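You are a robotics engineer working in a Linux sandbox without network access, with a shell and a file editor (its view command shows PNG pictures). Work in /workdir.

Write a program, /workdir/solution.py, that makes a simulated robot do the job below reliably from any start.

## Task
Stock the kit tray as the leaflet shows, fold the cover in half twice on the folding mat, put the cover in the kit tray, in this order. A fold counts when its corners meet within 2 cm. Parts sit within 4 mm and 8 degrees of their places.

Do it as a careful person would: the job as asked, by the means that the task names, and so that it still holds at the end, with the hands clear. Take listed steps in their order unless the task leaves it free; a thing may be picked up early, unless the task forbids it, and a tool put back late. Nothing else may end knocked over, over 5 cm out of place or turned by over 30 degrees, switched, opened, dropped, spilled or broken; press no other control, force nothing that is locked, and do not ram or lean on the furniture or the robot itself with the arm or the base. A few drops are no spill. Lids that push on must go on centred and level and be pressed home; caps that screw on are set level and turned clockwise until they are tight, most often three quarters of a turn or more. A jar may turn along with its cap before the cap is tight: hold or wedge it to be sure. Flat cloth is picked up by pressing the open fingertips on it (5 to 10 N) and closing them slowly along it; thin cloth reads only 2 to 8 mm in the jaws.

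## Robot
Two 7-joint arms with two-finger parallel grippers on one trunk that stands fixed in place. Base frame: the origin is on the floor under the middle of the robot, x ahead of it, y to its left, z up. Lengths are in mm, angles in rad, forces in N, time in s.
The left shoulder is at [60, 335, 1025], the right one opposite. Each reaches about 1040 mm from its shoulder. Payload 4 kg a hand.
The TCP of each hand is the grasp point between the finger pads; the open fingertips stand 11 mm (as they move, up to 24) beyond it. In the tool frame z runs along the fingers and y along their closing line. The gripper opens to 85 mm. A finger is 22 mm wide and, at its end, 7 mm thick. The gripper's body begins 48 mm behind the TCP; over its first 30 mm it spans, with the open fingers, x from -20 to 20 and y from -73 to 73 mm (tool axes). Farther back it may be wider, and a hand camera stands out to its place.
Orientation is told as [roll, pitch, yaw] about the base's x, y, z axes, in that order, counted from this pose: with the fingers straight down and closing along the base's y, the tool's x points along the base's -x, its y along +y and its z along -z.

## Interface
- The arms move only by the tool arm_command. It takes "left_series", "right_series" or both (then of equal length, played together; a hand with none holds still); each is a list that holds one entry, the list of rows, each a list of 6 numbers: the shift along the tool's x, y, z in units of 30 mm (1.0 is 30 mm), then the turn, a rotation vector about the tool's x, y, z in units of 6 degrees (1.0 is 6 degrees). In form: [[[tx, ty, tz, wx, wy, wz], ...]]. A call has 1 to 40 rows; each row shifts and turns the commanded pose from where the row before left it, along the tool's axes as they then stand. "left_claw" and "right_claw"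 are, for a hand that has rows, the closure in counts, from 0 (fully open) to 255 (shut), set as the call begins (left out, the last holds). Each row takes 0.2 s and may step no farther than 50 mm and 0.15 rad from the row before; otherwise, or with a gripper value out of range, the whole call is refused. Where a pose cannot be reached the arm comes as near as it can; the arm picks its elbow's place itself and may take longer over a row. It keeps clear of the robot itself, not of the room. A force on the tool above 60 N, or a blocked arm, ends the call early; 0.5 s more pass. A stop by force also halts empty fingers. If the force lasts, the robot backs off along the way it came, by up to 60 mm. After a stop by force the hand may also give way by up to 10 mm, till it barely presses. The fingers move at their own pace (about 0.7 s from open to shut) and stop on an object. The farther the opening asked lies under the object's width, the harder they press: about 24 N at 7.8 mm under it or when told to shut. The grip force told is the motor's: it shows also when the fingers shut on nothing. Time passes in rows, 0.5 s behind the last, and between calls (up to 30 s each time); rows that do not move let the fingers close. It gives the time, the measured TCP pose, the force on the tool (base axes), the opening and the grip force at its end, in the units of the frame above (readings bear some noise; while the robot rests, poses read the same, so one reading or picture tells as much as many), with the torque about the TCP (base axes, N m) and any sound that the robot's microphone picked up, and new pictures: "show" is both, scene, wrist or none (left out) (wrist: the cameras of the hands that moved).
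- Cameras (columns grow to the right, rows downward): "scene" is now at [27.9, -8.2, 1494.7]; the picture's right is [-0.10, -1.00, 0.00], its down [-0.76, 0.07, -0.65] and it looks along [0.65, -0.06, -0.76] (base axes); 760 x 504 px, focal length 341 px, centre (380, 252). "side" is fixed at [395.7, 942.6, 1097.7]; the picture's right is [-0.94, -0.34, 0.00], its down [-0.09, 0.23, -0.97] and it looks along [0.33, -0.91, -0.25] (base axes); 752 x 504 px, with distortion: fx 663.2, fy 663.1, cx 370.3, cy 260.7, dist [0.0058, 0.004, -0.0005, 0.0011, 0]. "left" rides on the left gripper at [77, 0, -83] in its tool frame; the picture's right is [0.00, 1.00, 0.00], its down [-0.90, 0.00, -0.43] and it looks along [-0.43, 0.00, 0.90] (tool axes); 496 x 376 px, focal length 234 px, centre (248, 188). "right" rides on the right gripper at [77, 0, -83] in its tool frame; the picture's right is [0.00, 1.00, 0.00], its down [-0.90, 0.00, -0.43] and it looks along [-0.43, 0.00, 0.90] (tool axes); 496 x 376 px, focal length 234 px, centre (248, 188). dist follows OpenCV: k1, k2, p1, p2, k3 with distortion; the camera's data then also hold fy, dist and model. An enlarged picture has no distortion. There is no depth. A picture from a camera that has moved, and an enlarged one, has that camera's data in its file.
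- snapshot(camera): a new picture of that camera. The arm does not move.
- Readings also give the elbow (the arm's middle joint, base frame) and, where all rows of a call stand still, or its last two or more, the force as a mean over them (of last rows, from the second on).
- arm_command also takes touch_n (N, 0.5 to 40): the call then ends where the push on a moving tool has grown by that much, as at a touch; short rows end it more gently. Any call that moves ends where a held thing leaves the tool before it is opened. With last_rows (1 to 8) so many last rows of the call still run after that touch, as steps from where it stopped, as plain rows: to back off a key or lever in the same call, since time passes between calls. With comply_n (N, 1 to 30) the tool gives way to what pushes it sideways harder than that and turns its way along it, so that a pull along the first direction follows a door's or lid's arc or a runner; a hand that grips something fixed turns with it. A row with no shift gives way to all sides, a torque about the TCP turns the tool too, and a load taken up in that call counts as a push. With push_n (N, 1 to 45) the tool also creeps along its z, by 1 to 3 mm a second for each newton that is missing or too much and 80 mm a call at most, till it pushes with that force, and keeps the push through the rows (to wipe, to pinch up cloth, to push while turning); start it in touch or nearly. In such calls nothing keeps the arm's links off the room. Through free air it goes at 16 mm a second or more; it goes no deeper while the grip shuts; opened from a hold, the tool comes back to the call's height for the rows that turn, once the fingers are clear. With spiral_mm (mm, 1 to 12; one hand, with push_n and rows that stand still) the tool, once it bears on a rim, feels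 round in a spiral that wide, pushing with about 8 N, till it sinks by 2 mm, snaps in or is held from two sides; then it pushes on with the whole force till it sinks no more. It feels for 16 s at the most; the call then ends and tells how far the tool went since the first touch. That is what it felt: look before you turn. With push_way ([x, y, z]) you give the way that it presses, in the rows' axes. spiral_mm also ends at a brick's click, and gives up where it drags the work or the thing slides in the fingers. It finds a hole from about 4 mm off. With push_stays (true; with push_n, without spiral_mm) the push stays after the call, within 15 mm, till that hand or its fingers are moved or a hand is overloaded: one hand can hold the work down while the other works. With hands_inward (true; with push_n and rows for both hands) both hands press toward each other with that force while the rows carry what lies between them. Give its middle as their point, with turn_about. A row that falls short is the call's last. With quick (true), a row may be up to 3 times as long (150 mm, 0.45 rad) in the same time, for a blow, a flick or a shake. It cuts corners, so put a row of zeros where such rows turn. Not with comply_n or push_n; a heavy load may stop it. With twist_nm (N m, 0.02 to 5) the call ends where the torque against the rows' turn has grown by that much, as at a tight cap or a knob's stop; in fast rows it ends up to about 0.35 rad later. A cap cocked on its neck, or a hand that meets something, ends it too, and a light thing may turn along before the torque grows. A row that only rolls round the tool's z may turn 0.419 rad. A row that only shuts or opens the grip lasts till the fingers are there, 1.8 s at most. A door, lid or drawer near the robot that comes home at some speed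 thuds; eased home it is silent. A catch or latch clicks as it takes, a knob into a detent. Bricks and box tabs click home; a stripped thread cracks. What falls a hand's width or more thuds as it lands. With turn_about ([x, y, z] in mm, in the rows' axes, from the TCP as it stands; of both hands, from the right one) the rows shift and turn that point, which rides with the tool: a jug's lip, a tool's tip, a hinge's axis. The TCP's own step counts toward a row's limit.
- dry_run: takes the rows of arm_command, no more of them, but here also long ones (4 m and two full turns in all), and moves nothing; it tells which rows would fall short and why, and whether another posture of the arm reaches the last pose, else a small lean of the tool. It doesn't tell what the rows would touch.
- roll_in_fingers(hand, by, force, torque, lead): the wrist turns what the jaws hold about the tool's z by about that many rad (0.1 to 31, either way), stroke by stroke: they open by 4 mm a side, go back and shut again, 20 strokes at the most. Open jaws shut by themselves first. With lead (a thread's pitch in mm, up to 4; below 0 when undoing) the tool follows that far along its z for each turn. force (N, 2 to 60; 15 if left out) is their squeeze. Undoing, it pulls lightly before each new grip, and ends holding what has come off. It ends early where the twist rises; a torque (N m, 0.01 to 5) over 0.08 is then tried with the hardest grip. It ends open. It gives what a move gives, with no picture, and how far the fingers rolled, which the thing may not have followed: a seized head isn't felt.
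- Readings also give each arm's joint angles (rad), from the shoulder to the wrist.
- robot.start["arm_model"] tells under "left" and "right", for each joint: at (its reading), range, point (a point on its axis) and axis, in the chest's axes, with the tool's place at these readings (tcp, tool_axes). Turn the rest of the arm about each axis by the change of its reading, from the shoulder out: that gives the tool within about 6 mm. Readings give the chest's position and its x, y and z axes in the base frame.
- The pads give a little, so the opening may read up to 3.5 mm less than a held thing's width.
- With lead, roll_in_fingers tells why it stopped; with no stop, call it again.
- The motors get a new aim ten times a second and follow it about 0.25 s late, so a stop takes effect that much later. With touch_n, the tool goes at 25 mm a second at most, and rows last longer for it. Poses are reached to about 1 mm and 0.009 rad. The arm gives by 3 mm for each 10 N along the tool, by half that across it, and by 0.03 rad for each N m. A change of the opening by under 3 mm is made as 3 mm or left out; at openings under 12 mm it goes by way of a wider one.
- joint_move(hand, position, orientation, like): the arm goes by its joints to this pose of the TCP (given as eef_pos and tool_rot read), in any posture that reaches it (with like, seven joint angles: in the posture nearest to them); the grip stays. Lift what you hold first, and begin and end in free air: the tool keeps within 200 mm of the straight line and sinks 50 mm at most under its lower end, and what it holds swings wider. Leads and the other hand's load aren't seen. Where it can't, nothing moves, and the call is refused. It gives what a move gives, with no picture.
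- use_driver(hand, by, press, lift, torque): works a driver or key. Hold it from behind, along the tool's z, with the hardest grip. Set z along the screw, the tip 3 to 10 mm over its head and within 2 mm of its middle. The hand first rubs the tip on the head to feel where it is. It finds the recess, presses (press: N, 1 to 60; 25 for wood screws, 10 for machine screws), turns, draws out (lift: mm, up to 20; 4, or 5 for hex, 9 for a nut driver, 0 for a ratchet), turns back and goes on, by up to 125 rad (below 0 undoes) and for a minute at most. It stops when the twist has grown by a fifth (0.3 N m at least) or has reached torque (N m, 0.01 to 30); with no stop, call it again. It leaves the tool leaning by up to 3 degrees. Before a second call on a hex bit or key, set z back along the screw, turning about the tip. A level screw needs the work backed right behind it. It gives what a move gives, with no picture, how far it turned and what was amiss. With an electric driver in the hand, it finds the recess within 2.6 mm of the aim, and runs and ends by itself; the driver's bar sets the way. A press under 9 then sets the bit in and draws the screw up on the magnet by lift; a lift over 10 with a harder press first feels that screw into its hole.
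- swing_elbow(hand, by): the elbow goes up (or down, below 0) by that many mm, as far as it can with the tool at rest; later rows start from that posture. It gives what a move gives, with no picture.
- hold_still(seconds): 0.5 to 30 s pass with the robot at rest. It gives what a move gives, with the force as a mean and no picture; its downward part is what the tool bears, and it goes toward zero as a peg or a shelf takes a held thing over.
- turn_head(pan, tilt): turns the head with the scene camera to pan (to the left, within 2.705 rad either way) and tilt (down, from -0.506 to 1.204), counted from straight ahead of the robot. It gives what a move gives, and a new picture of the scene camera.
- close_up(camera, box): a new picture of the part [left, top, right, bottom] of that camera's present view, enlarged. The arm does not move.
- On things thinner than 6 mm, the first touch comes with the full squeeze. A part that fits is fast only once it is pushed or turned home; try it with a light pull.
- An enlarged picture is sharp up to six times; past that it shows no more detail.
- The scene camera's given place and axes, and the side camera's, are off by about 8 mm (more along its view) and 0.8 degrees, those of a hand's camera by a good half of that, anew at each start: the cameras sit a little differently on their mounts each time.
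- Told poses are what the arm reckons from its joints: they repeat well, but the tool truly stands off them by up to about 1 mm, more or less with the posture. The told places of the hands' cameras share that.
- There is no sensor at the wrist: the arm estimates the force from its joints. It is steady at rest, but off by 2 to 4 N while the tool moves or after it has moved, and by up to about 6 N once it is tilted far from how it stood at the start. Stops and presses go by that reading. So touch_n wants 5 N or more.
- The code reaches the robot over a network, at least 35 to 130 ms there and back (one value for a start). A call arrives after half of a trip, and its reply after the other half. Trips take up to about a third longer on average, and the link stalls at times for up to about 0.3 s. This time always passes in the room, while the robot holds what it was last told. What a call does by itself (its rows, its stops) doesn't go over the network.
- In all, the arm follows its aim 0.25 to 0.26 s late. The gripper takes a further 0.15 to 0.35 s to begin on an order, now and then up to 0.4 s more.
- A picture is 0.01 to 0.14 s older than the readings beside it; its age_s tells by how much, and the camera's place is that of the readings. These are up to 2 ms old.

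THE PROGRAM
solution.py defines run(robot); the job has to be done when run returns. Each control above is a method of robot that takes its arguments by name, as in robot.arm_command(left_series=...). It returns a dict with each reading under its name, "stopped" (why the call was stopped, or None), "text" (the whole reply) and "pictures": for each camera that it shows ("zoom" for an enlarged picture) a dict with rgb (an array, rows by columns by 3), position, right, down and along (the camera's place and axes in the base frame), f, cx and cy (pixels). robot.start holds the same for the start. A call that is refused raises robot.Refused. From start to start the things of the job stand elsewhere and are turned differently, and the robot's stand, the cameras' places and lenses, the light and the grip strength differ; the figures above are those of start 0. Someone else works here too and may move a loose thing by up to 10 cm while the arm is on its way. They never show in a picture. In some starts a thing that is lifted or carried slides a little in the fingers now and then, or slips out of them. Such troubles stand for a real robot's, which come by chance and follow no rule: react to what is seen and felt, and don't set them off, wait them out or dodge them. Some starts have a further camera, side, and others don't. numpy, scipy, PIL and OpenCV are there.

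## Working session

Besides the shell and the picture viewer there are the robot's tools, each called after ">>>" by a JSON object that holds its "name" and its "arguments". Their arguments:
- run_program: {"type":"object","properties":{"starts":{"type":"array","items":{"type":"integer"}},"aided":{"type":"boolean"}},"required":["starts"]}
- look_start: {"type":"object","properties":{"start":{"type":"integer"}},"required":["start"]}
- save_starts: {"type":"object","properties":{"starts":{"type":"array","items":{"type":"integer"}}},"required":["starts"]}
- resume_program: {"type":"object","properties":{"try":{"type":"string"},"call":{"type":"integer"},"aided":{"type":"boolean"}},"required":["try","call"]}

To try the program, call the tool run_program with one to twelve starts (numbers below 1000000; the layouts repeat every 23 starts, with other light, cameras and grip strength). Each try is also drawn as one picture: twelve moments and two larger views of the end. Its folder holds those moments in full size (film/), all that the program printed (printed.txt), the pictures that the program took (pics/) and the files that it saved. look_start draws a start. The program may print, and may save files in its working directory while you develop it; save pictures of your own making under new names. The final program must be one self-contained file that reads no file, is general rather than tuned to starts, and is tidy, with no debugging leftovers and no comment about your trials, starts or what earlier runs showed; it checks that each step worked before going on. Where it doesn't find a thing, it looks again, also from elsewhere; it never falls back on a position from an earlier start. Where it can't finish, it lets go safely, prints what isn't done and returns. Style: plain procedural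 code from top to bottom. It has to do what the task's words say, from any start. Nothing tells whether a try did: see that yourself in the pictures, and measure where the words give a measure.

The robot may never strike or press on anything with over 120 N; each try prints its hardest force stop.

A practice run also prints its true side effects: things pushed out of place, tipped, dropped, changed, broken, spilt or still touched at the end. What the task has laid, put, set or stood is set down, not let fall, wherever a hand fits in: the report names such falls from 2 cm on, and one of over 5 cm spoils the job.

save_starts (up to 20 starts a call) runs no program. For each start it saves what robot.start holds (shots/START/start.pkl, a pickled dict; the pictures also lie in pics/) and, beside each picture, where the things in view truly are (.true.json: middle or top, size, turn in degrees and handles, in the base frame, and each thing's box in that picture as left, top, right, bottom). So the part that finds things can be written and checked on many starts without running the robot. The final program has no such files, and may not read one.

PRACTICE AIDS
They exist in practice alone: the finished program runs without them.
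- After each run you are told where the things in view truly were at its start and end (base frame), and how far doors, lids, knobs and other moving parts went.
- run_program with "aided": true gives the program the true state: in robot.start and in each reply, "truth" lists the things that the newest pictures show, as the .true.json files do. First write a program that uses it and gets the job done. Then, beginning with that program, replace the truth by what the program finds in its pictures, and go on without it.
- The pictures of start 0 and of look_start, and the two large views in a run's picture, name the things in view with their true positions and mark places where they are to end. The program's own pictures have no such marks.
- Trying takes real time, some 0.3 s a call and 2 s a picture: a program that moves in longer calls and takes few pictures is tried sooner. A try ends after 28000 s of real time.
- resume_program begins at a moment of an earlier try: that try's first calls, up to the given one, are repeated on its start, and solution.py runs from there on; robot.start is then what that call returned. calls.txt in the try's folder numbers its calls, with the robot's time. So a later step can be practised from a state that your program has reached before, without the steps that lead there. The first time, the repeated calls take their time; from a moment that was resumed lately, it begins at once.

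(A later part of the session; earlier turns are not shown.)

```bash
cd /workdir/dev; cat vision.py
```

```text
def camera_axes(picture):
    return np.column_stack([picture["right"], picture["down"], picture["along"]])


def corrected(picture, error):
    frame = camera_axes(picture)
    right, down, along = (frame @ turn(error[3:] / 1000)).T
    return dict(picture, position=picture["position"] + frame @ error[:3], right=right, down=down, along=along)


def developed(camera, picture):
    """The picture with its camera's mounting error and colour cast taken out."""
    rgb = np.asarray(picture["rgb"], np.float32) * np.float32(room["gain"][camera])
    return dict(corrected(picture, room["error"][camera]), rgb=rgb)


def snap(robot, camera):
    return developed(camera, robot.snapshot(camera=camera)["pictures"][camera])


def zoom_on(robot, camera, picture, points):
    pixels = project(picture, points).reshape(-1, 2)
    size = np.array(picture["rgb"].shape[1::-1])
    low, high = np.clip(pixels.min(0), 0, size - 40), np.clip(pixels.max(0), 40, size)
    box = [int(value) for value in (*low, *np.maximum(high, low + 40))]
    return developed(camera, robot.close_up(camera=camera, box=box)["pictures"]["zoom"])


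def project(picture, points):
    local = (np.asarray(points, float) - picture["position"]) @ camera_axes(picture)
    return local[..., :2] / np.maximum(local[..., 2:], 1.0) * picture["f"] + [picture["cx"], picture["cy"]]


def sight_line(picture, pixels):
    local = (np.asarray(pixels, float) - [picture["cx"], picture["cy"]]) / picture["f"]
    return local @ camera_axes(picture)[:, :2].T + picture["along"]


def on_level(picture, pixels, z):
    line = sight_line(picture, pixels)
    return picture["position"] + line * (z - picture["position"][2]) / line[..., 2:]


def at_level(points, z):
    points = np.asarray(points, float)[..., :2]
    return np.concatenate([points, np.full(points.shape[:-1] + (1,), float(z))], -1)


def colours_at(picture, points):
    pixels = (project(picture, points) - 0.5).astype(np.float32)
    return cv2.remap(picture["rgb"], pixels[..., 0], pixels[..., 1], cv2.INTER_LINEAR)


def lattice(low, high, cell):
    return np.stack(np.meshgrid(*[np.arange(a, b, cell) for a, b in zip(low, high)], indexing="ij"), -1)


def plan_view(picture, grid, z):
    return colours_at(picture, at_level(grid, z))


def peak(scores):
    return np.unravel_index(np.argmax(scores), scores.shape)


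def tint(rgb, first, second):
    return (rgb[..., first] - rgb[..., second]) / (rgb[..., first] + rgb[..., second] + 10)


def is_table(rgb):
    return (tint(rgb, 1, 0) > 0.1) & (tint(rgb, 2, 0) > 0.04) & (rgb[..., 1] > 25)


def is_pale(rgb):
    return (tint(rgb, 1, 0) < 0.08) & (tint(rgb, 0, 2) < 0.2) & (rgb[..., 1] > 55)


def is_webbing(rgb):
    return (tint(rgb, 1, 0) > 0.08) & (tint(rgb, 1, 2) > 0.035)


def is_red(rgb):
    return (tint(rgb, 0, 1) > 0.25) & (tint(rgb, 1, 2) < 0.17)


def local_to_base(frame, points):
    points = np.asarray(points, float)
    return frame[:2] + points[..., :1] * heading(frame[2]) + points[..., 1:2] * heading(frame[2] + np.pi / 2)


def base_to_local(frame, points):
    return (np.asarray(points, float)[..., :2] - frame[:2]) @ np.column_stack(
        [heading(frame[2]), heading(frame[2] + np.pi / 2)])


def outside(frame, size, points):
    return (np.abs(base_to_local(frame, points)) - size / 2).max(-1)


def table_level(pictures):
    """Roughly the table's height: just under the level at which the pictures agree best on what stands on it."""
    def agreement(z):
        views = np.array([plan_view(picture, lattice(*WORKSPACE, 8.0), z) for picture in pictures])
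        table, other = is_table(views).sum(0), (is_pale(views) | (tint(views, 0, 2) > 0.3)).sum(0)
        return (table * (table - 1)).sum() / ((table * (table - 1 + other)).sum() + 1)

    return max(np.arange(600.0, 900.0, 8.0), key=agreement) - 8


def find_rectangle(pictures, size, z, beside=None):
    """Frame of the pale rectangle of this size that stands out from the table, or None."""
    grid, offsets = lattice(*WORKSPACE, 6.0), lattice((-360, -360), (361, 361), 6.0)
    views = np.array([plan_view(picture, grid, z) for picture in pictures])
    pale, table = is_pale(views).sum(0), is_table(views).sum(0)
    bare = cv2.findNonZero(cv2.erode(np.uint8(table > pale), np.ones((3, 3))))
    if bare is None:
        return None
    top = cv2.dilate(cv2.fillConvexPoly(np.zeros(table.shape, np.uint8), cv2.convexHull(bare), 1), np.ones((7, 7)))
    evidence = np.float32(top * (pale - table) / np.maximum(pale + table, 1))
    if beside is not None:
        evidence[outside(beside, MAT_SIZE, grid) < 10] = 0
    best = 0.3, None
    for yaw in np.arange(-0.36, 0.37, 0.06):
        beyond = outside(vec(0, 0, yaw), size, offsets)
        inner, outer = (cv2.filter2D(evidence, -1, np.float32(band / band.sum()), borderType=cv2.BORDER_CONSTANT)
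                        for band in (abs(beyond + 24) < 20, abs(beyond - 13) < 11))
        score = np.maximum(inner, 0) * (0.5 - outer / 2)
        if score.max() > best[0]:
            best = score.max(), np.r_[grid[peak(score)], yaw]
    return best[1]


def rim_points(picture, frame, size, z, span, raised):
    """Rows of [column, row, axis, side] where a pale rectangle's edge shows against the table."""
    found = []
    for axis, side in ((0, 1), (0, -1), (1, 1), (1, -1)):
        if raised and side * base_to_local(frame, picture["position"])[axis] > size[axis] / 2:
            continue
        along, across = np.arange(22 - size[1 - axis] / 2, size[1 - axis] / 2 - 21, 6.0), np.arange(-span, span, 0.25)
        local = np.zeros((len(along), len(across), 2))
        local[..., axis], local[..., 1 - axis] = side * (size[axis] / 2 + across), along[:, None]
        points = at_level(local_to_base(frame, local), z)
        for line, row in zip(points, cv2.blur(colours_at(picture, points), (5, 1))):
            table = is_table(row)
            change = np.flatnonzero(~table[:-1] & table[1:])
            if len(change) != 1 or not 14 <= change[0] < len(row) - 16:
                continue
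            line, row = line[change[0] - 14:change[0] + 16], row[change[0] - 14:change[0] + 16]
            top = np.argmax(row[:15, 0]) if raised else 0
            bright, dark = row[top, 0] if raised else row[:5, 0].mean(), row[-5:, 0].mean()
            if is_pale(row[top]) and is_table(row[-1]) and bright > 1.4 * dark:
                index = top + np.clip((row[top:, 0] - dark) / (bright - dark) * 2 - 0.5, 0, 1).sum() - 0.5
                found.append(np.r_[project(picture, line[0] + index * (line[1] - line[0])), axis, side])
    return np.reshape(found, (-1, 4))


def rim_misses(picture, marks, frame, size, z):
    local = base_to_local(frame, on_level(picture, marks[:, :2], z))
    axis = marks[:, 2].astype(int)
    return marks[:, 3] * local[np.arange(len(marks)), axis] - size[axis] / 2


def fit_rim(pictures, frame, size, z, raised):
    """The rectangle's frame refined from its edges, or None if they do not show where they should."""
    for span in (20, 9):
        marks = [rim_points(picture, frame, size, z, span, raised) for picture in pictures]
        if min(sum((found[:, 2] == axis).sum() for found in marks) for axis in (0, 1)) < 6:
            return None
        fit = least_squares(lambda state: np.concatenate([rim_misses(picture, found, state, size, z)
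                                                          for picture, found in zip(pictures, marks)]),
                            frame, loss="soft_l1", f_scale=0.5, x_scale=[1, 1, 0.005])
        frame = fit.x
    return frame if np.median(np.abs(fit.fun)) < 1 else None


def ring_mean(image, cell, inner, outer):
    reach = int(outer / cell) * cell
    radius = np.linalg.norm(lattice((-reach, -reach), (reach + 0.1, reach + 0.1), cell), axis=-1)
    ring = np.float32((radius >= inner) & (radius <= outer))
    return cv2.filter2D(np.float32(image), -1, ring / ring.sum())


def round_scores(picture, kind, grid, z):
    """How well the top of a spool, coil or reel fits at each point of a grid with 2 mm cells."""
    view, radius = plan_view(picture, grid, z), PARTS[kind][0] / 2
    face = is_webbing(view) if kind == "coil" else is_pale(view)
    dark = 1 - ring_mean(view[..., 1], 2, 0, 4) / (ring_mean(view[..., 1], 2, 9, 14) + 1)
    alone = 1 - 0.7 * ring_mean(face, 2, radius + 2, radius + 6)
    return np.clip(dark / 0.6, 0, 1) * ring_mean(face, 2, 9, radius - 2) ** 2 * alone


def hole_in(picture, guess, span=4.0, plane=np.eye(3)):
    """Centre and half axes of the hole near the guess, as they appear in the plane's x and y, or None."""
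    def light(points):
        return colours_at(picture, guess + points @ plane[:, :2].T)[..., 1]

    grid = lattice((-span - 9, -span - 9), (span + 9.1, span + 9.1), 0.5)
    shade = np.log(light(grid) + 8)
    step = (ring_mean(shade, 0.5, 6.5, 8.5) - ring_mean(shade, 0.5, 3.5, 5.5)) * (np.abs(grid).max(-1) <= span)
    centre, ways, radii = grid[peak(step)], heading(np.arange(48) * np.pi / 24).T, np.arange(3.0, 9.0, 0.04)
    terms = np.column_stack([np.ones(48), ways, ways[:, 0] ** 2 - ways[:, 1] ** 2])
    for _ in range(2):
        slope = np.diff(cv2.GaussianBlur(light(centre + ways[:, None] * radii[:, None]), (41, 1), 7), axis=1)
        edge = radii[np.argmax(slope, axis=1)]
        fit = least_squares(lambda shape: terms @ shape - edge, vec(HOLE, 0, 0, 0), loss="soft_l1", f_scale=0.08)
        centre = centre + fit.x[1:3]
    if step.max() < 0.15 or np.percentile(np.abs(fit.fun), 60) > 0.6:
        return None
    return guess + plane[:, :2] @ centre, fit.x[0] + fit.x[3], fit.x[0] - fit.x[3]


def red_outline(picture):
    red = cv2.morphologyEx(np.uint8(is_red(cv2.blur(picture["rgb"], (2, 2)))), cv2.MORPH_OPEN, np.ones((3, 3), np.uint8))
    count, labels, stats, _ = cv2.connectedComponentsWithStats(cv2.dilate(red, np.ones((5, 5), np.uint8)))
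    if count < 2 or stats[1:, 4].max() < 200:
        return None
    rows, columns = np.nonzero((labels == 1 + np.argmax(stats[1:, 4])) & (red > 0))
    return cv2.convexHull(np.int32(np.column_stack([columns, rows])))[:, 0] * 1.0


def box_misses(picture, outline, top, frame):
    """How far, in mm, a box with this top centre and these axes overlaps the outline in 24 directions."""
    width, height, _ = PARTS["box"]
    corners = top + (lattice((0, 0, 0), (2, 2, 2), 1).reshape(-1, 3) - [0.5, 0.5, 1]) * [width, BOX_LENGTH, height] @ frame.T
    ways = heading(np.arange(24) * np.pi / 12)
    depth = (top - picture["position"]) @ picture["along"]
    return ((project(picture, corners) @ ways).max(0) - (outline @ ways).max(0) - 1.3) * depth / picture["f"] - 0.4


def find_box(pictures, z):
    """Frame of the standing tack box (yaw across its width) whose top is on this level, or None."""
    fits = []
    for picture in pictures:
        outline = red_outline(picture)
        for yaw in np.arange(0 if outline is None else 3) * np.pi / 3:
            fits.append(least_squares(lambda state: box_misses(picture, outline, at_level(state, z), turn(UP * state[2])),
                                      np.r_[on_level(picture, outline.mean(0), z - 20)[:2], yaw],
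                                      loss="soft_l1", x_scale=[1, 1, 0.03], max_nfev=25))
    best = min(fits, key=lambda fit: fit.cost, default=None)
    return best.x if best is not None and np.percentile(np.abs(best.fun), 80) < 2.5 else None


def find_parts(pictures):
    """The parts that stand outside the tray, each as (kind, frame)."""
    grid, parts = lattice((380, -950), (1050, 500), 2.0), []
    loose = (outside(room["tray"], TRAY_SIZE, grid) > 8) & (grid[..., 0] < room["tray"][0] + 130)
    scores = {kind: loose * sum(cv2.dilate(round_scores(picture, kind, grid, room["table"] + PARTS[kind][1]), np.ones((3, 3)))
                                for picture in pictures) for kind in ("spool", "coil", "reel")}
    while len(parts) < 5:
        wanted = [kind for kind in scores if sum(k == kind for k, _ in parts) < sum(step[0] == kind for step in KIT)]
        kind = max(wanted, key=lambda name: scores[name].max())
        if scores[kind].max() < 1.25:
            break
        place = grid[peak(cv2.GaussianBlur(scores[kind], (0, 0), 1))]
        parts.append((kind, np.r_[place, 0]))
        for score in scores.values():
            score[np.linalg.norm(grid - place, axis=-1) < 36] = 0
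    box = find_box(pictures, room["table"] + PARTS["box"][1])
    return parts + [("box", box)] * int(box is not None and outside(room["tray"], TRAY_SIZE, box) > 8)


def calibrate(shots, spans, parts=()):
    """Fit the cameras' mounting errors, the mat, the tray and the table's height to edges and holes."""
    holes = [(PARTS[kind][1], frame[:2]) for kind, frame in parts if kind != "box"]
    state = np.concatenate([room["error"][camera] for camera in CAMERAS]
                           + [room["mat"], room["tray"], [room["table"]]] + [place for _, place in holes])
    spread = np.r_[[3] * 3, [5] * 3, [3] * 3, [5] * 3, [5, 5, 10], [9] * 3]

    def view(state, camera, picture):
        return corrected(picture, state[6 * CAMERAS.index(camera):][:6] - room["error"][camera])

    def rims(state):
        return (state[18:21], MAT_SIZE, state[24] + MAT_TOP), (state[21:24], TRAY_SIZE, state[24] + TRAY_RIM)

    def hole_top(state, index):
        return np.r_[state[25 + 2 * index:27 + 2 * index], state[24] + holes[index][0]]

    def misses(state):
        found = [0.3 * state[:18] / spread, 0.003 * (state - first)[18:]]
        for (camera, picture), edges, spots in zip(shots, marks, sightings):
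            picture = view(state, camera, picture)
            found += [0.3 * rim_misses(picture, edge, *rim) for edge, rim in zip(edges, rims(state))]
            found += [project(picture, hole_top(state, index)) - pixel for index, pixel in spots]
        return np.concatenate(found)

    first, shots = state, [(camera, developed(camera, picture)) for camera, picture in shots]
    for span in spans:
        marks, sightings = [], []
        for camera, picture in shots:
            picture = view(state, camera, picture)
            marks.append([rim_points(picture, *rim, span, raised) for raised, rim in enumerate(rims(state))])
            spots = [(index, hole_in(picture, hole_top(state, index))) for index in range(len(holes))]
            sightings.append([(index, project(picture, hole[0])) for index, hole in spots
                              if hole is not None and abs(hole[1] - HOLE) + abs(hole[2] - HOLE) < 1.5])
        scale = np.r_[spread, [3, 3, 0.01] * 2, [3] * (len(state) - 24)]
        state = least_squares(misses, state, loss="soft_l1", f_scale=span / 30, x_scale=scale, max_nfev=15).x
    room.update(error=dict(zip(CAMERAS, state[:18].reshape(3, 6))), mat=state[18:21], tray=state[21:24], table=state[24])
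    return np.median(np.abs(misses(state)))


def balance_colours(shots):
    grid = lattice(*WORKSPACE, 6.0)
    grey = (outside(room["mat"], MAT_SIZE, grid) < -15) | (outside(room["tray"], TRAY_SIZE, grid) < -30)
    for camera in CAMERAS:
        rgb = np.concatenate([plan_view(developed(camera, picture), grid, room["table"])[grey]
                              for name, picture in shots if name == camera])
        rgb = rgb[is_pale(rgb) & (rgb.max(1) < 245)]
        if len(rgb) > 200:
            room["gain"][camera] = room["gain"][camera] * np.median(rgb[:, 1:2] / rgb, axis=0)


def right_edge(pictures):
    """The y at which the table ends on the right; a wall may stand anywhere beyond it."""
    grid = lattice((room["tray"][0] - 260, -1100), (room["tray"][0] + 40, room["tray"][1]), 3.0)
    table = is_table(np.array([plan_view(picture, grid, room["table"]) for picture in pictures])).any(0)
    ends = [grid[0, np.argmax(np.convolve(row, np.ones(4), "same") > 3), 1] for row in table if row.sum() > 8]
    return float(np.median(ends)) if ends else room["wall"]
```

```bash
cd /workdir; for s in 1 20 16; do echo "--- $s"; W=200 dev/sl.sh 032_start$s | grep -E '^(==|C|quad|width|tips| !)' | sed -n '/== edge/,$p' | cut -c1-200; done; cat dev/sl.sh
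```

```text
--- 1
== edge
 ! right hand out of reach,approached as far as the arm can: row 15 (row 15: joint 4 at its end (1 is at the shoulder); short by 3.0 mm and 0.035 rad)
--- 20
== edge
 ! stopped in row 13 (right hand): the force on the tool changed by as much as was asked; the commanded pose now lies on the row's line,as far along as the tool got
C edge 488.798721205247
== spread 0
quad [[700,265],[816,366],[714,509],[481,394]] [153.53 176.03 259.5 254.65] ragged 55.2
 ! stopped in row 17 (right hand): the force on the tool changed by as much as was asked; the commanded pose now lies on the row's line,as far along as the tool got
width 421.5245665437567
== spread 1
quad [[783,23],[859,75],[930,514],[612,322]] [ 92.3 444.82 372.03 344.54] ragged 22.1
tips [([781,22],0.5),([937,476],2.9),([609,320],0.1)] best 2.8 [array([609.15,320.04]),array([781.18, 22.38])]
 ! stopped in row 9 (right hand): the force on the tool changed by as much as was asked; the commanded pose now lies on the row's line,as far along as the tool got
width 323.1413506746829
== spread 2
quad [[492,63],[911,55],[917,396],[508,417]] [418.63 341.19 409.18 353.73] ragged 11.7
tips [([497,62],0.2),([917,70],1.8),([923,400],1.2),([516,416],1.1)] best 4.0 [array([923.2,400.4]),array([516.92,416.02])]
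 ! left hand out of reach,approached as far as the arm can: row 18 (row 18: the arm would meet the other arm; short by 12.0 mm and 0.017 rad)
 ! right hand out of reach,approached as far as the arm can: row 18 (row 18: the arm would meet the other arm; short by 22.0 mm and 0.017 rad)
 ! stops so far: 1
 ! stopped in row 18 (left hand): the arm was blocked (arm near the other arm); the commanded pose is now the measured one
 ! stops so far: 1
 ! stops so far: 1
 ! stops so far: 1
 ! stops so far: 1
 ! stops so far: 1
 ! stops so far: 1
 ! stops so far: 1
 ! stops so far: 1
 ! stops so far: 1
 ! stops so far: 1
 ! stops so far: 1
 ! left hand out of reach,approached as far as the arm can: row 3 (row 3: the arm would meet the other arm; short by 8.0 mm and 0.0 rad)
 ! stops so far: 1
 ! stops so far: 1
 ! stops so far: 1
 ! stops so far: 2
 ! stopped in row 3 (right hand): the arm was blocked (hand on the other arm); the commanded pose is now the measured one
 ! right hand out of reach,approached as far as the arm can: row 3 (row 3: the arm would meet the other arm; short by 4.0 mm and 0.035 rad)
 ! stops so far: 2
 ! stops so far: 2
 ! stops so far: 2
 ! stops so far: 2
 ! stops so far: 2
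== spread 3
 ! stops so far: 2
quad [[492,63],[910,55],[917,396],[508,417]] [418.63 341.12 409.3 353.69] ragged 11.5
tips [([497,62],0.3),([916,69],1.6),([923,399],1.3),([514,419],0.6)] best 4.8 [array([514.5 ,419.53]),array([497.85, 62.3 ])]
 ! stops so far: 2
 ! stops so far: 2
 ! stops so far: 2
 ! stops so far: 2
 ! stops so far: 2
 ! stops so far: 2
 ! stops so far: 2
 ! stops so far: 2
 ! stops so far: 2
 ! stopped in row 8 (right hand): the force on the tool changed by as much as was asked; the commanded pose now lies on the row's line,as far along as the tool got
width 319.2923962739354
 ! stops so far: 2
 ! stops so far: 2
 ! stops so far: 2
 ! stops so far: 2
 ! stops so far: 2
== spread 4
 ! stops so far: 2
quad [[514,45],[930,54],[923,397],[508,399]] [416.37 342.34 415.3 354.44] ragged 9.6
== fold 1
 ! right hand out of reach,approached as far as the arm can: row 15 (row 15: joint 4 at its end (1 is at the shoulder); short by 17.0 mm and 0.052 rad)
 ! stops so far: 2
C along [716.71 362.45] 0.01 [-204.5 207.5]
C along [721.95 86.11] 0.01 [-211. 203.5]
 ! stops so far: 2
 ! stops so far: 2
 ! stops so far: 2
 ! stops so far: 2
 ! stops so far: 2
 ! stops so far: 2
 ! stops so far: 2
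 ! stops so far: 2
 ! stops so far: 2
 ! stops so far: 2
 ! stops so far: 2
 ! stops so far: 2
C strip #246 36.5 35.8 [[508,91,747],[480,112,737],[474,462,737],[482,447,728]] [19,36,335,350,357,372]
C quad [[469,91],[687,110],[682,463],[463,458]] [12.53 4.79 11.93 18.67] ragged 17.0
== fold 2
 ! stops so far: 2
C along [503.8 274.99] 1.59 [-183. 185.]
C along [659.16 286.66] 1.59 [-185.5 178. ]
C along [659.16 286.66] 0 [-60. 16.5]
 ! stops so far: 2
 ! stops so far: 2
 ! stops so far: 2
 ! stops so far: 2
 ! stops so far: 2
 ! stops so far: 2
 ! stops so far: 2
 ! stops so far: 2
 ! stops so far: 2
 ! stops so far: 2
C gripped #259 1.9 1.9 [[510,92,747],[487,117,741],[481,459,745],[479,445,734]] [17,34,328,342,354,368]
C [651.04 284.8 743.14] [491.03 271. 751.6 ]
 ! stops so far: 2
 ! stops so far: 2
C front #262 1.9 1.9 [[433,210,642],[432,201,680],[418,201,644],[440,204,651]] [12,17,23,30,38,39]
 ! right hand out of reach,approached as far as the arm can: row 1
 ! stops so far: 2
 ! stops so far: 2
C on #265 1.9 1.9 [[501,210,743],[532,190,745],[506,201,753],[517,197,745]] [14,14,16,20,29,36]
 ! right hand out of reach,approached as far as the arm can: row 1
 ! stops so far: 2
 ! stops so far: 2
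C turned #268 1.9 1.6 [[701,350,743],[682,320,746],[693,344,754],[689,334,746]] [13,14,15,20,27,35]
 ! stops so far: 2
C laid #270 1.9 1.6 [[707,261,743],[686,231,745],[698,254,753],[694,244,745]] [13,15,15,21,27,36]
 ! stops so far: 2
 ! stops so far: 2
 ! stops so far: 2
C packet #275 35.8 35.5 [[707,260,743],[686,231,745],[698,254,754],[694,244,745]] [14,15,15,20,27,35]
C quad [[685,77],[897,70],[905,242],[686,266]] [ 5.32 -2.02 13.6 15.22] ragged 15.0
== stow
 ! right hand out of reach,approached as far as the arm can: row 1
 ! stops so far: 2
 ! stops so far: 2
 ! stops so far: 2
 ! stops so far: 2
 ! stops so far: 2
 ! stops so far: 2
 ! stops so far: 2
 ! stops so far: 2
 ! stops so far: 2
 ! stops so far: 2
 ! stops so far: 2
 ! stops so far: 2
C end #289 35.8 85.1 [[707,260,743],[686,230,746],[697,247,755],[693,240,747]] [11,12,20,22,24,36]
--- 16
== edge
 ! right hand out of reach,approached as far as the arm can: row 14 (row 14: joint 4 at its end (1 is at the shoulder); short by 8.0 mm and 0.087 rad)
#!/bin/bash
sed -E 's/ arm_c//; s/, /,/g; s/-?0\.0,/0,/g; s/\.0([],])/\1/g; s/ e-?[0-9]+//g; s/  +/ /g; s/(left|right)_claw/c/g' /workdir/runs/$1/log.txt | grep -v -e close -e ^ROOM | cut -c1-${W:-130}
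```

```bash
cd /workdir; sed -i 's/grep -v -e close -e ^ROOM/grep -v -e close -e ^ROOM -e "stops so far"/' dev/sl.sh; for s in 2 13 8 17 10; do echo "--- $s"; W=200 dev/sl.sh 032_start$s | grep -E '^(C (strip|gripped|packet|MODE|quad)|quad|width)' | sed -E 's/#[0-9]+ //' | cut -c1-150; done
```

```text
--- 2
C MODE {'inset': 26,'left': 1,'right': -5,'slack': 0,'up': 2,'roll': 1.45,'high': 42}
quad [[607,19],[829,93],[759,265],[558,231]] [233.86 185.97 203.63 218.07] ragged 37.5
width 463.0151140492627
quad [[601,229],[911,-26],[865,446],[827,464]] [400.94 475.04 42.18 325.88] ragged 35.7
width 367.1993613586268
quad [[558,-67],[876,-15],[862,366],[511,341]] [321.46 381.65 352.21 411.74] ragged 18.6
width 387.0087974281015
quad [[502,-6],[854,-42],[891,365],[554,409]] [354.26 409.63 340.27 418.9 ] ragged 15.2
C strip 36.5 36.5 [[469,396,745],[477,-9,747],[477,-19,735],[472,393,743]] [4,15,402,405,412,415]
C quad [[460,-16],[641,-12],[642,398],[462,399]] [ 7.48 -2.39 5.9 1.31] ragged 12.2
C gripped 2.0 2.3 [[478,388,750],[488,-2,750],[483,-15,740],[479,387,748]] [2,17,389,390,402,403]
C packet 36.0 36.5 [[700,165,759],[694,160,750],[693,162,752],[708,168,756]] [3,9,10,11,16,17]
C quad [[696,-32],[879,-31],[872,172],[689,172]] [ 9.27 -3.02 8.68 -1.77] ragged 10.1
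--- 13
C MODE {'inset': 26,'left': 1,'right': -5,'slack': 0,'up': 2,'roll': 1.45,'high': 60}
quad [[697,135],[831,201],[762,417],[597,268]] [149.23 226.79 222.22 166.64] ragged 16.7
width 340.6062163552189
quad [[564,114],[872,-36],[881,361],[689,436]] [342.54 397.64 206.43 345.78] ragged 25.5
width 307.13138973883724
quad [[507,-47],[932,-39],[927,304],[510,305]] [425.54 343.9 417.28 353.51] ragged 10.9
C strip 36.4 36.0 [[476,10,748],[477,16,744],[479,370,735],[475,363,741]] [7,10,347,353,354,360]
C quad [[463,8],[683,16],[677,364],[468,367]] [13.05 0.15 2.34 11.06] ragged 10.6
C gripped 2.4 2.4 [[483,14,749],[480,18,746],[481,368,739],[481,361,742]] [5,7,343,347,350,354]
C packet 36.0 36.4 [[674,129,743],[676,128,744],[683,142,744],[677,121,751]] [2,9,11,15,15,22]
C quad [[689,-38],[895,-29],[892,156],[670,144]] [-1.25 11.85 14.98 9.68] ragged 10.2
--- 8
C MODE {'inset': 26,'left': 1,'right': -3,'slack': 0,'up': 2,'roll': 1.45,'high': 60}
quad [[580,307],[707,149],[814,337],[653,464]] [202.72 216.52 205.23 174.15] ragged 32.6
width 499.7248092198718
quad [[783,-16],[865,-23],[903,474],[580,197]] [ 82.04 499.84 425.36 294.82] ragged 22.8
width 386.1440176903267
quad [[516,1],[871,1],[871,403],[520,415]] [355.47 402.45 351.03 413.63] ragged 15.3
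C strip 36.4 36.4 [[473,449,740],[481,39,740],[482,27,738],[483,445,729]] [12,15,406,410,418,422]
C quad [[461,26],[651,36],[648,444],[460,447]] [16.25 -6.09 14.59 7.81] ragged 15.1
C gripped 2.1 2.4 [[480,441,745],[485,45,742],[485,32,740],[480,442,732]] [13,13,396,397,409,410]
C packet 36.0 36.4 [[692,217,752],[695,210,743],[699,218,743],[696,217,744]] [3,7,8,8,11,11]
C quad [[699,11],[888,20],[868,226],[693,219]] [15.82 0.76 0.83 1.2 ] ragged 12.6
--- 17
C MODE {'inset': 26,'left': 1,'right': -5,'slack': 0,'up': 2,'roll': 1.45,'high': 42}
quad [[514,191],[670,95],[831,232],[600,331]] [183.03 211.49 251.64 163.81] ragged 48.1
width 460.9726629650765
quad [[589,195],[875,-21],[839,485],[801,513]] [359.09 508.23 47.54 382.05] ragged 31.1
width 381.76269716595715
quad [[535,50],[868,16],[887,427],[588,457]] [334.23 410.96 300.89 410.85] ragged 12.8
width 378.42238364438975
quad [[498,24],[852,14],[869,417],[520,438]] [354.33 403.8 350.23 413.77] ragged 10.7
width 380.98771649178553
quad [[534,-15],[896,15],[869,412],[512,399]] [362.83 398.03 357.06 415.32] ragged 7.8
width 382.36693003414035
quad [[519,9],[878,12],[873,415],[517,421]] [358.89 403.17 356.28 412.21] ragged 8.9
C strip 36.3 36.3 [[485,26,740],[476,441,733],[475,447,734],[479,31,738]] [6,8,410,415,416,421]
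C quad [[465,28],[648,39],[639,443],[465,444]] [ 9.57 -9.95 0.08 2.59] ragged 11.8
C gripped 2.7 2.4 [[488,30,741],[476,436,743],[480,438,743],[484,37,742]] [4,8,399,401,406,408]
C packet 36.3 36.3 [[696,219,746],[692,221,749],[690,221,751],[693,214,743]] [2,5,6,8,9,11]
C quad [[695,17],[865,24],[870,229],[691,224]] [-4.66 -1.47 5.31 0.56] ragged 25.6
--- 10
C MODE {'inset': 26,'left': 1,'right': -5,'slack': 0,'up': 2,'roll': 1.45,'high': 60}
quad [[741,114],[772,344],[732,404],[585,343]] [232.77 71.73 158.82 277.28] ragged 55.0
quad [[740,113],[774,343],[732,404],[587,343]] [231.73 73.87 157.63 276.55] ragged 54.1
width 375.63813547858933
quad [[882,-42],[870,539],[871,537],[569,291]] [582.29 2.45 388.9 457.57] ragged 73.0
width 328.92081841123434
quad [[495,74],[907,57],[936,403],[510,426]] [411.97 347.78 426.24 352.47] ragged 8.9
quad [[495,74],[906,57],[935,403],[511,426]] [412.05 347.35 425.4 352.33] ragged 9.2
width 356.5648337897071
quad [[520,62],[864,55],[893,454],[530,479]] [343.86 400.77 363.87 417.01] ragged 21.0
width 376.82178730728083
quad [[514,53],[865,56],[881,463],[520,471]] [351.22 406.38 360.64 418.07] ragged 18.9
width 382.12757205024764
quad [[527,47],[887,61],[872,465],[512,457]] [359.53 404.12 360.36 411.02] ragged 9.5
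C strip 36.4 36.0 [[480,498,730],[479,83,734],[481,77,736],[483,495,727]] [5,6,412,415,418,421]
C quad [[462,78],[646,84],[640,495],[462,500]] [10.11 -3.58 4.36 8.23] ragged 12.6
C gripped 2.0 2.4 [[481,489,737],[482,89,740],[484,81,739],[479,491,729]] [8,8,400,402,408,410]
C packet 36.0 36.4 [[692,272,748],[691,266,744],[699,275,748],[693,274,747]] [2,6,7,7,8,12]
C quad [[693,69],[872,72],[875,279],[691,275]] [ 4.21 0.03 9.44 -1.01] ragged 14.2
```

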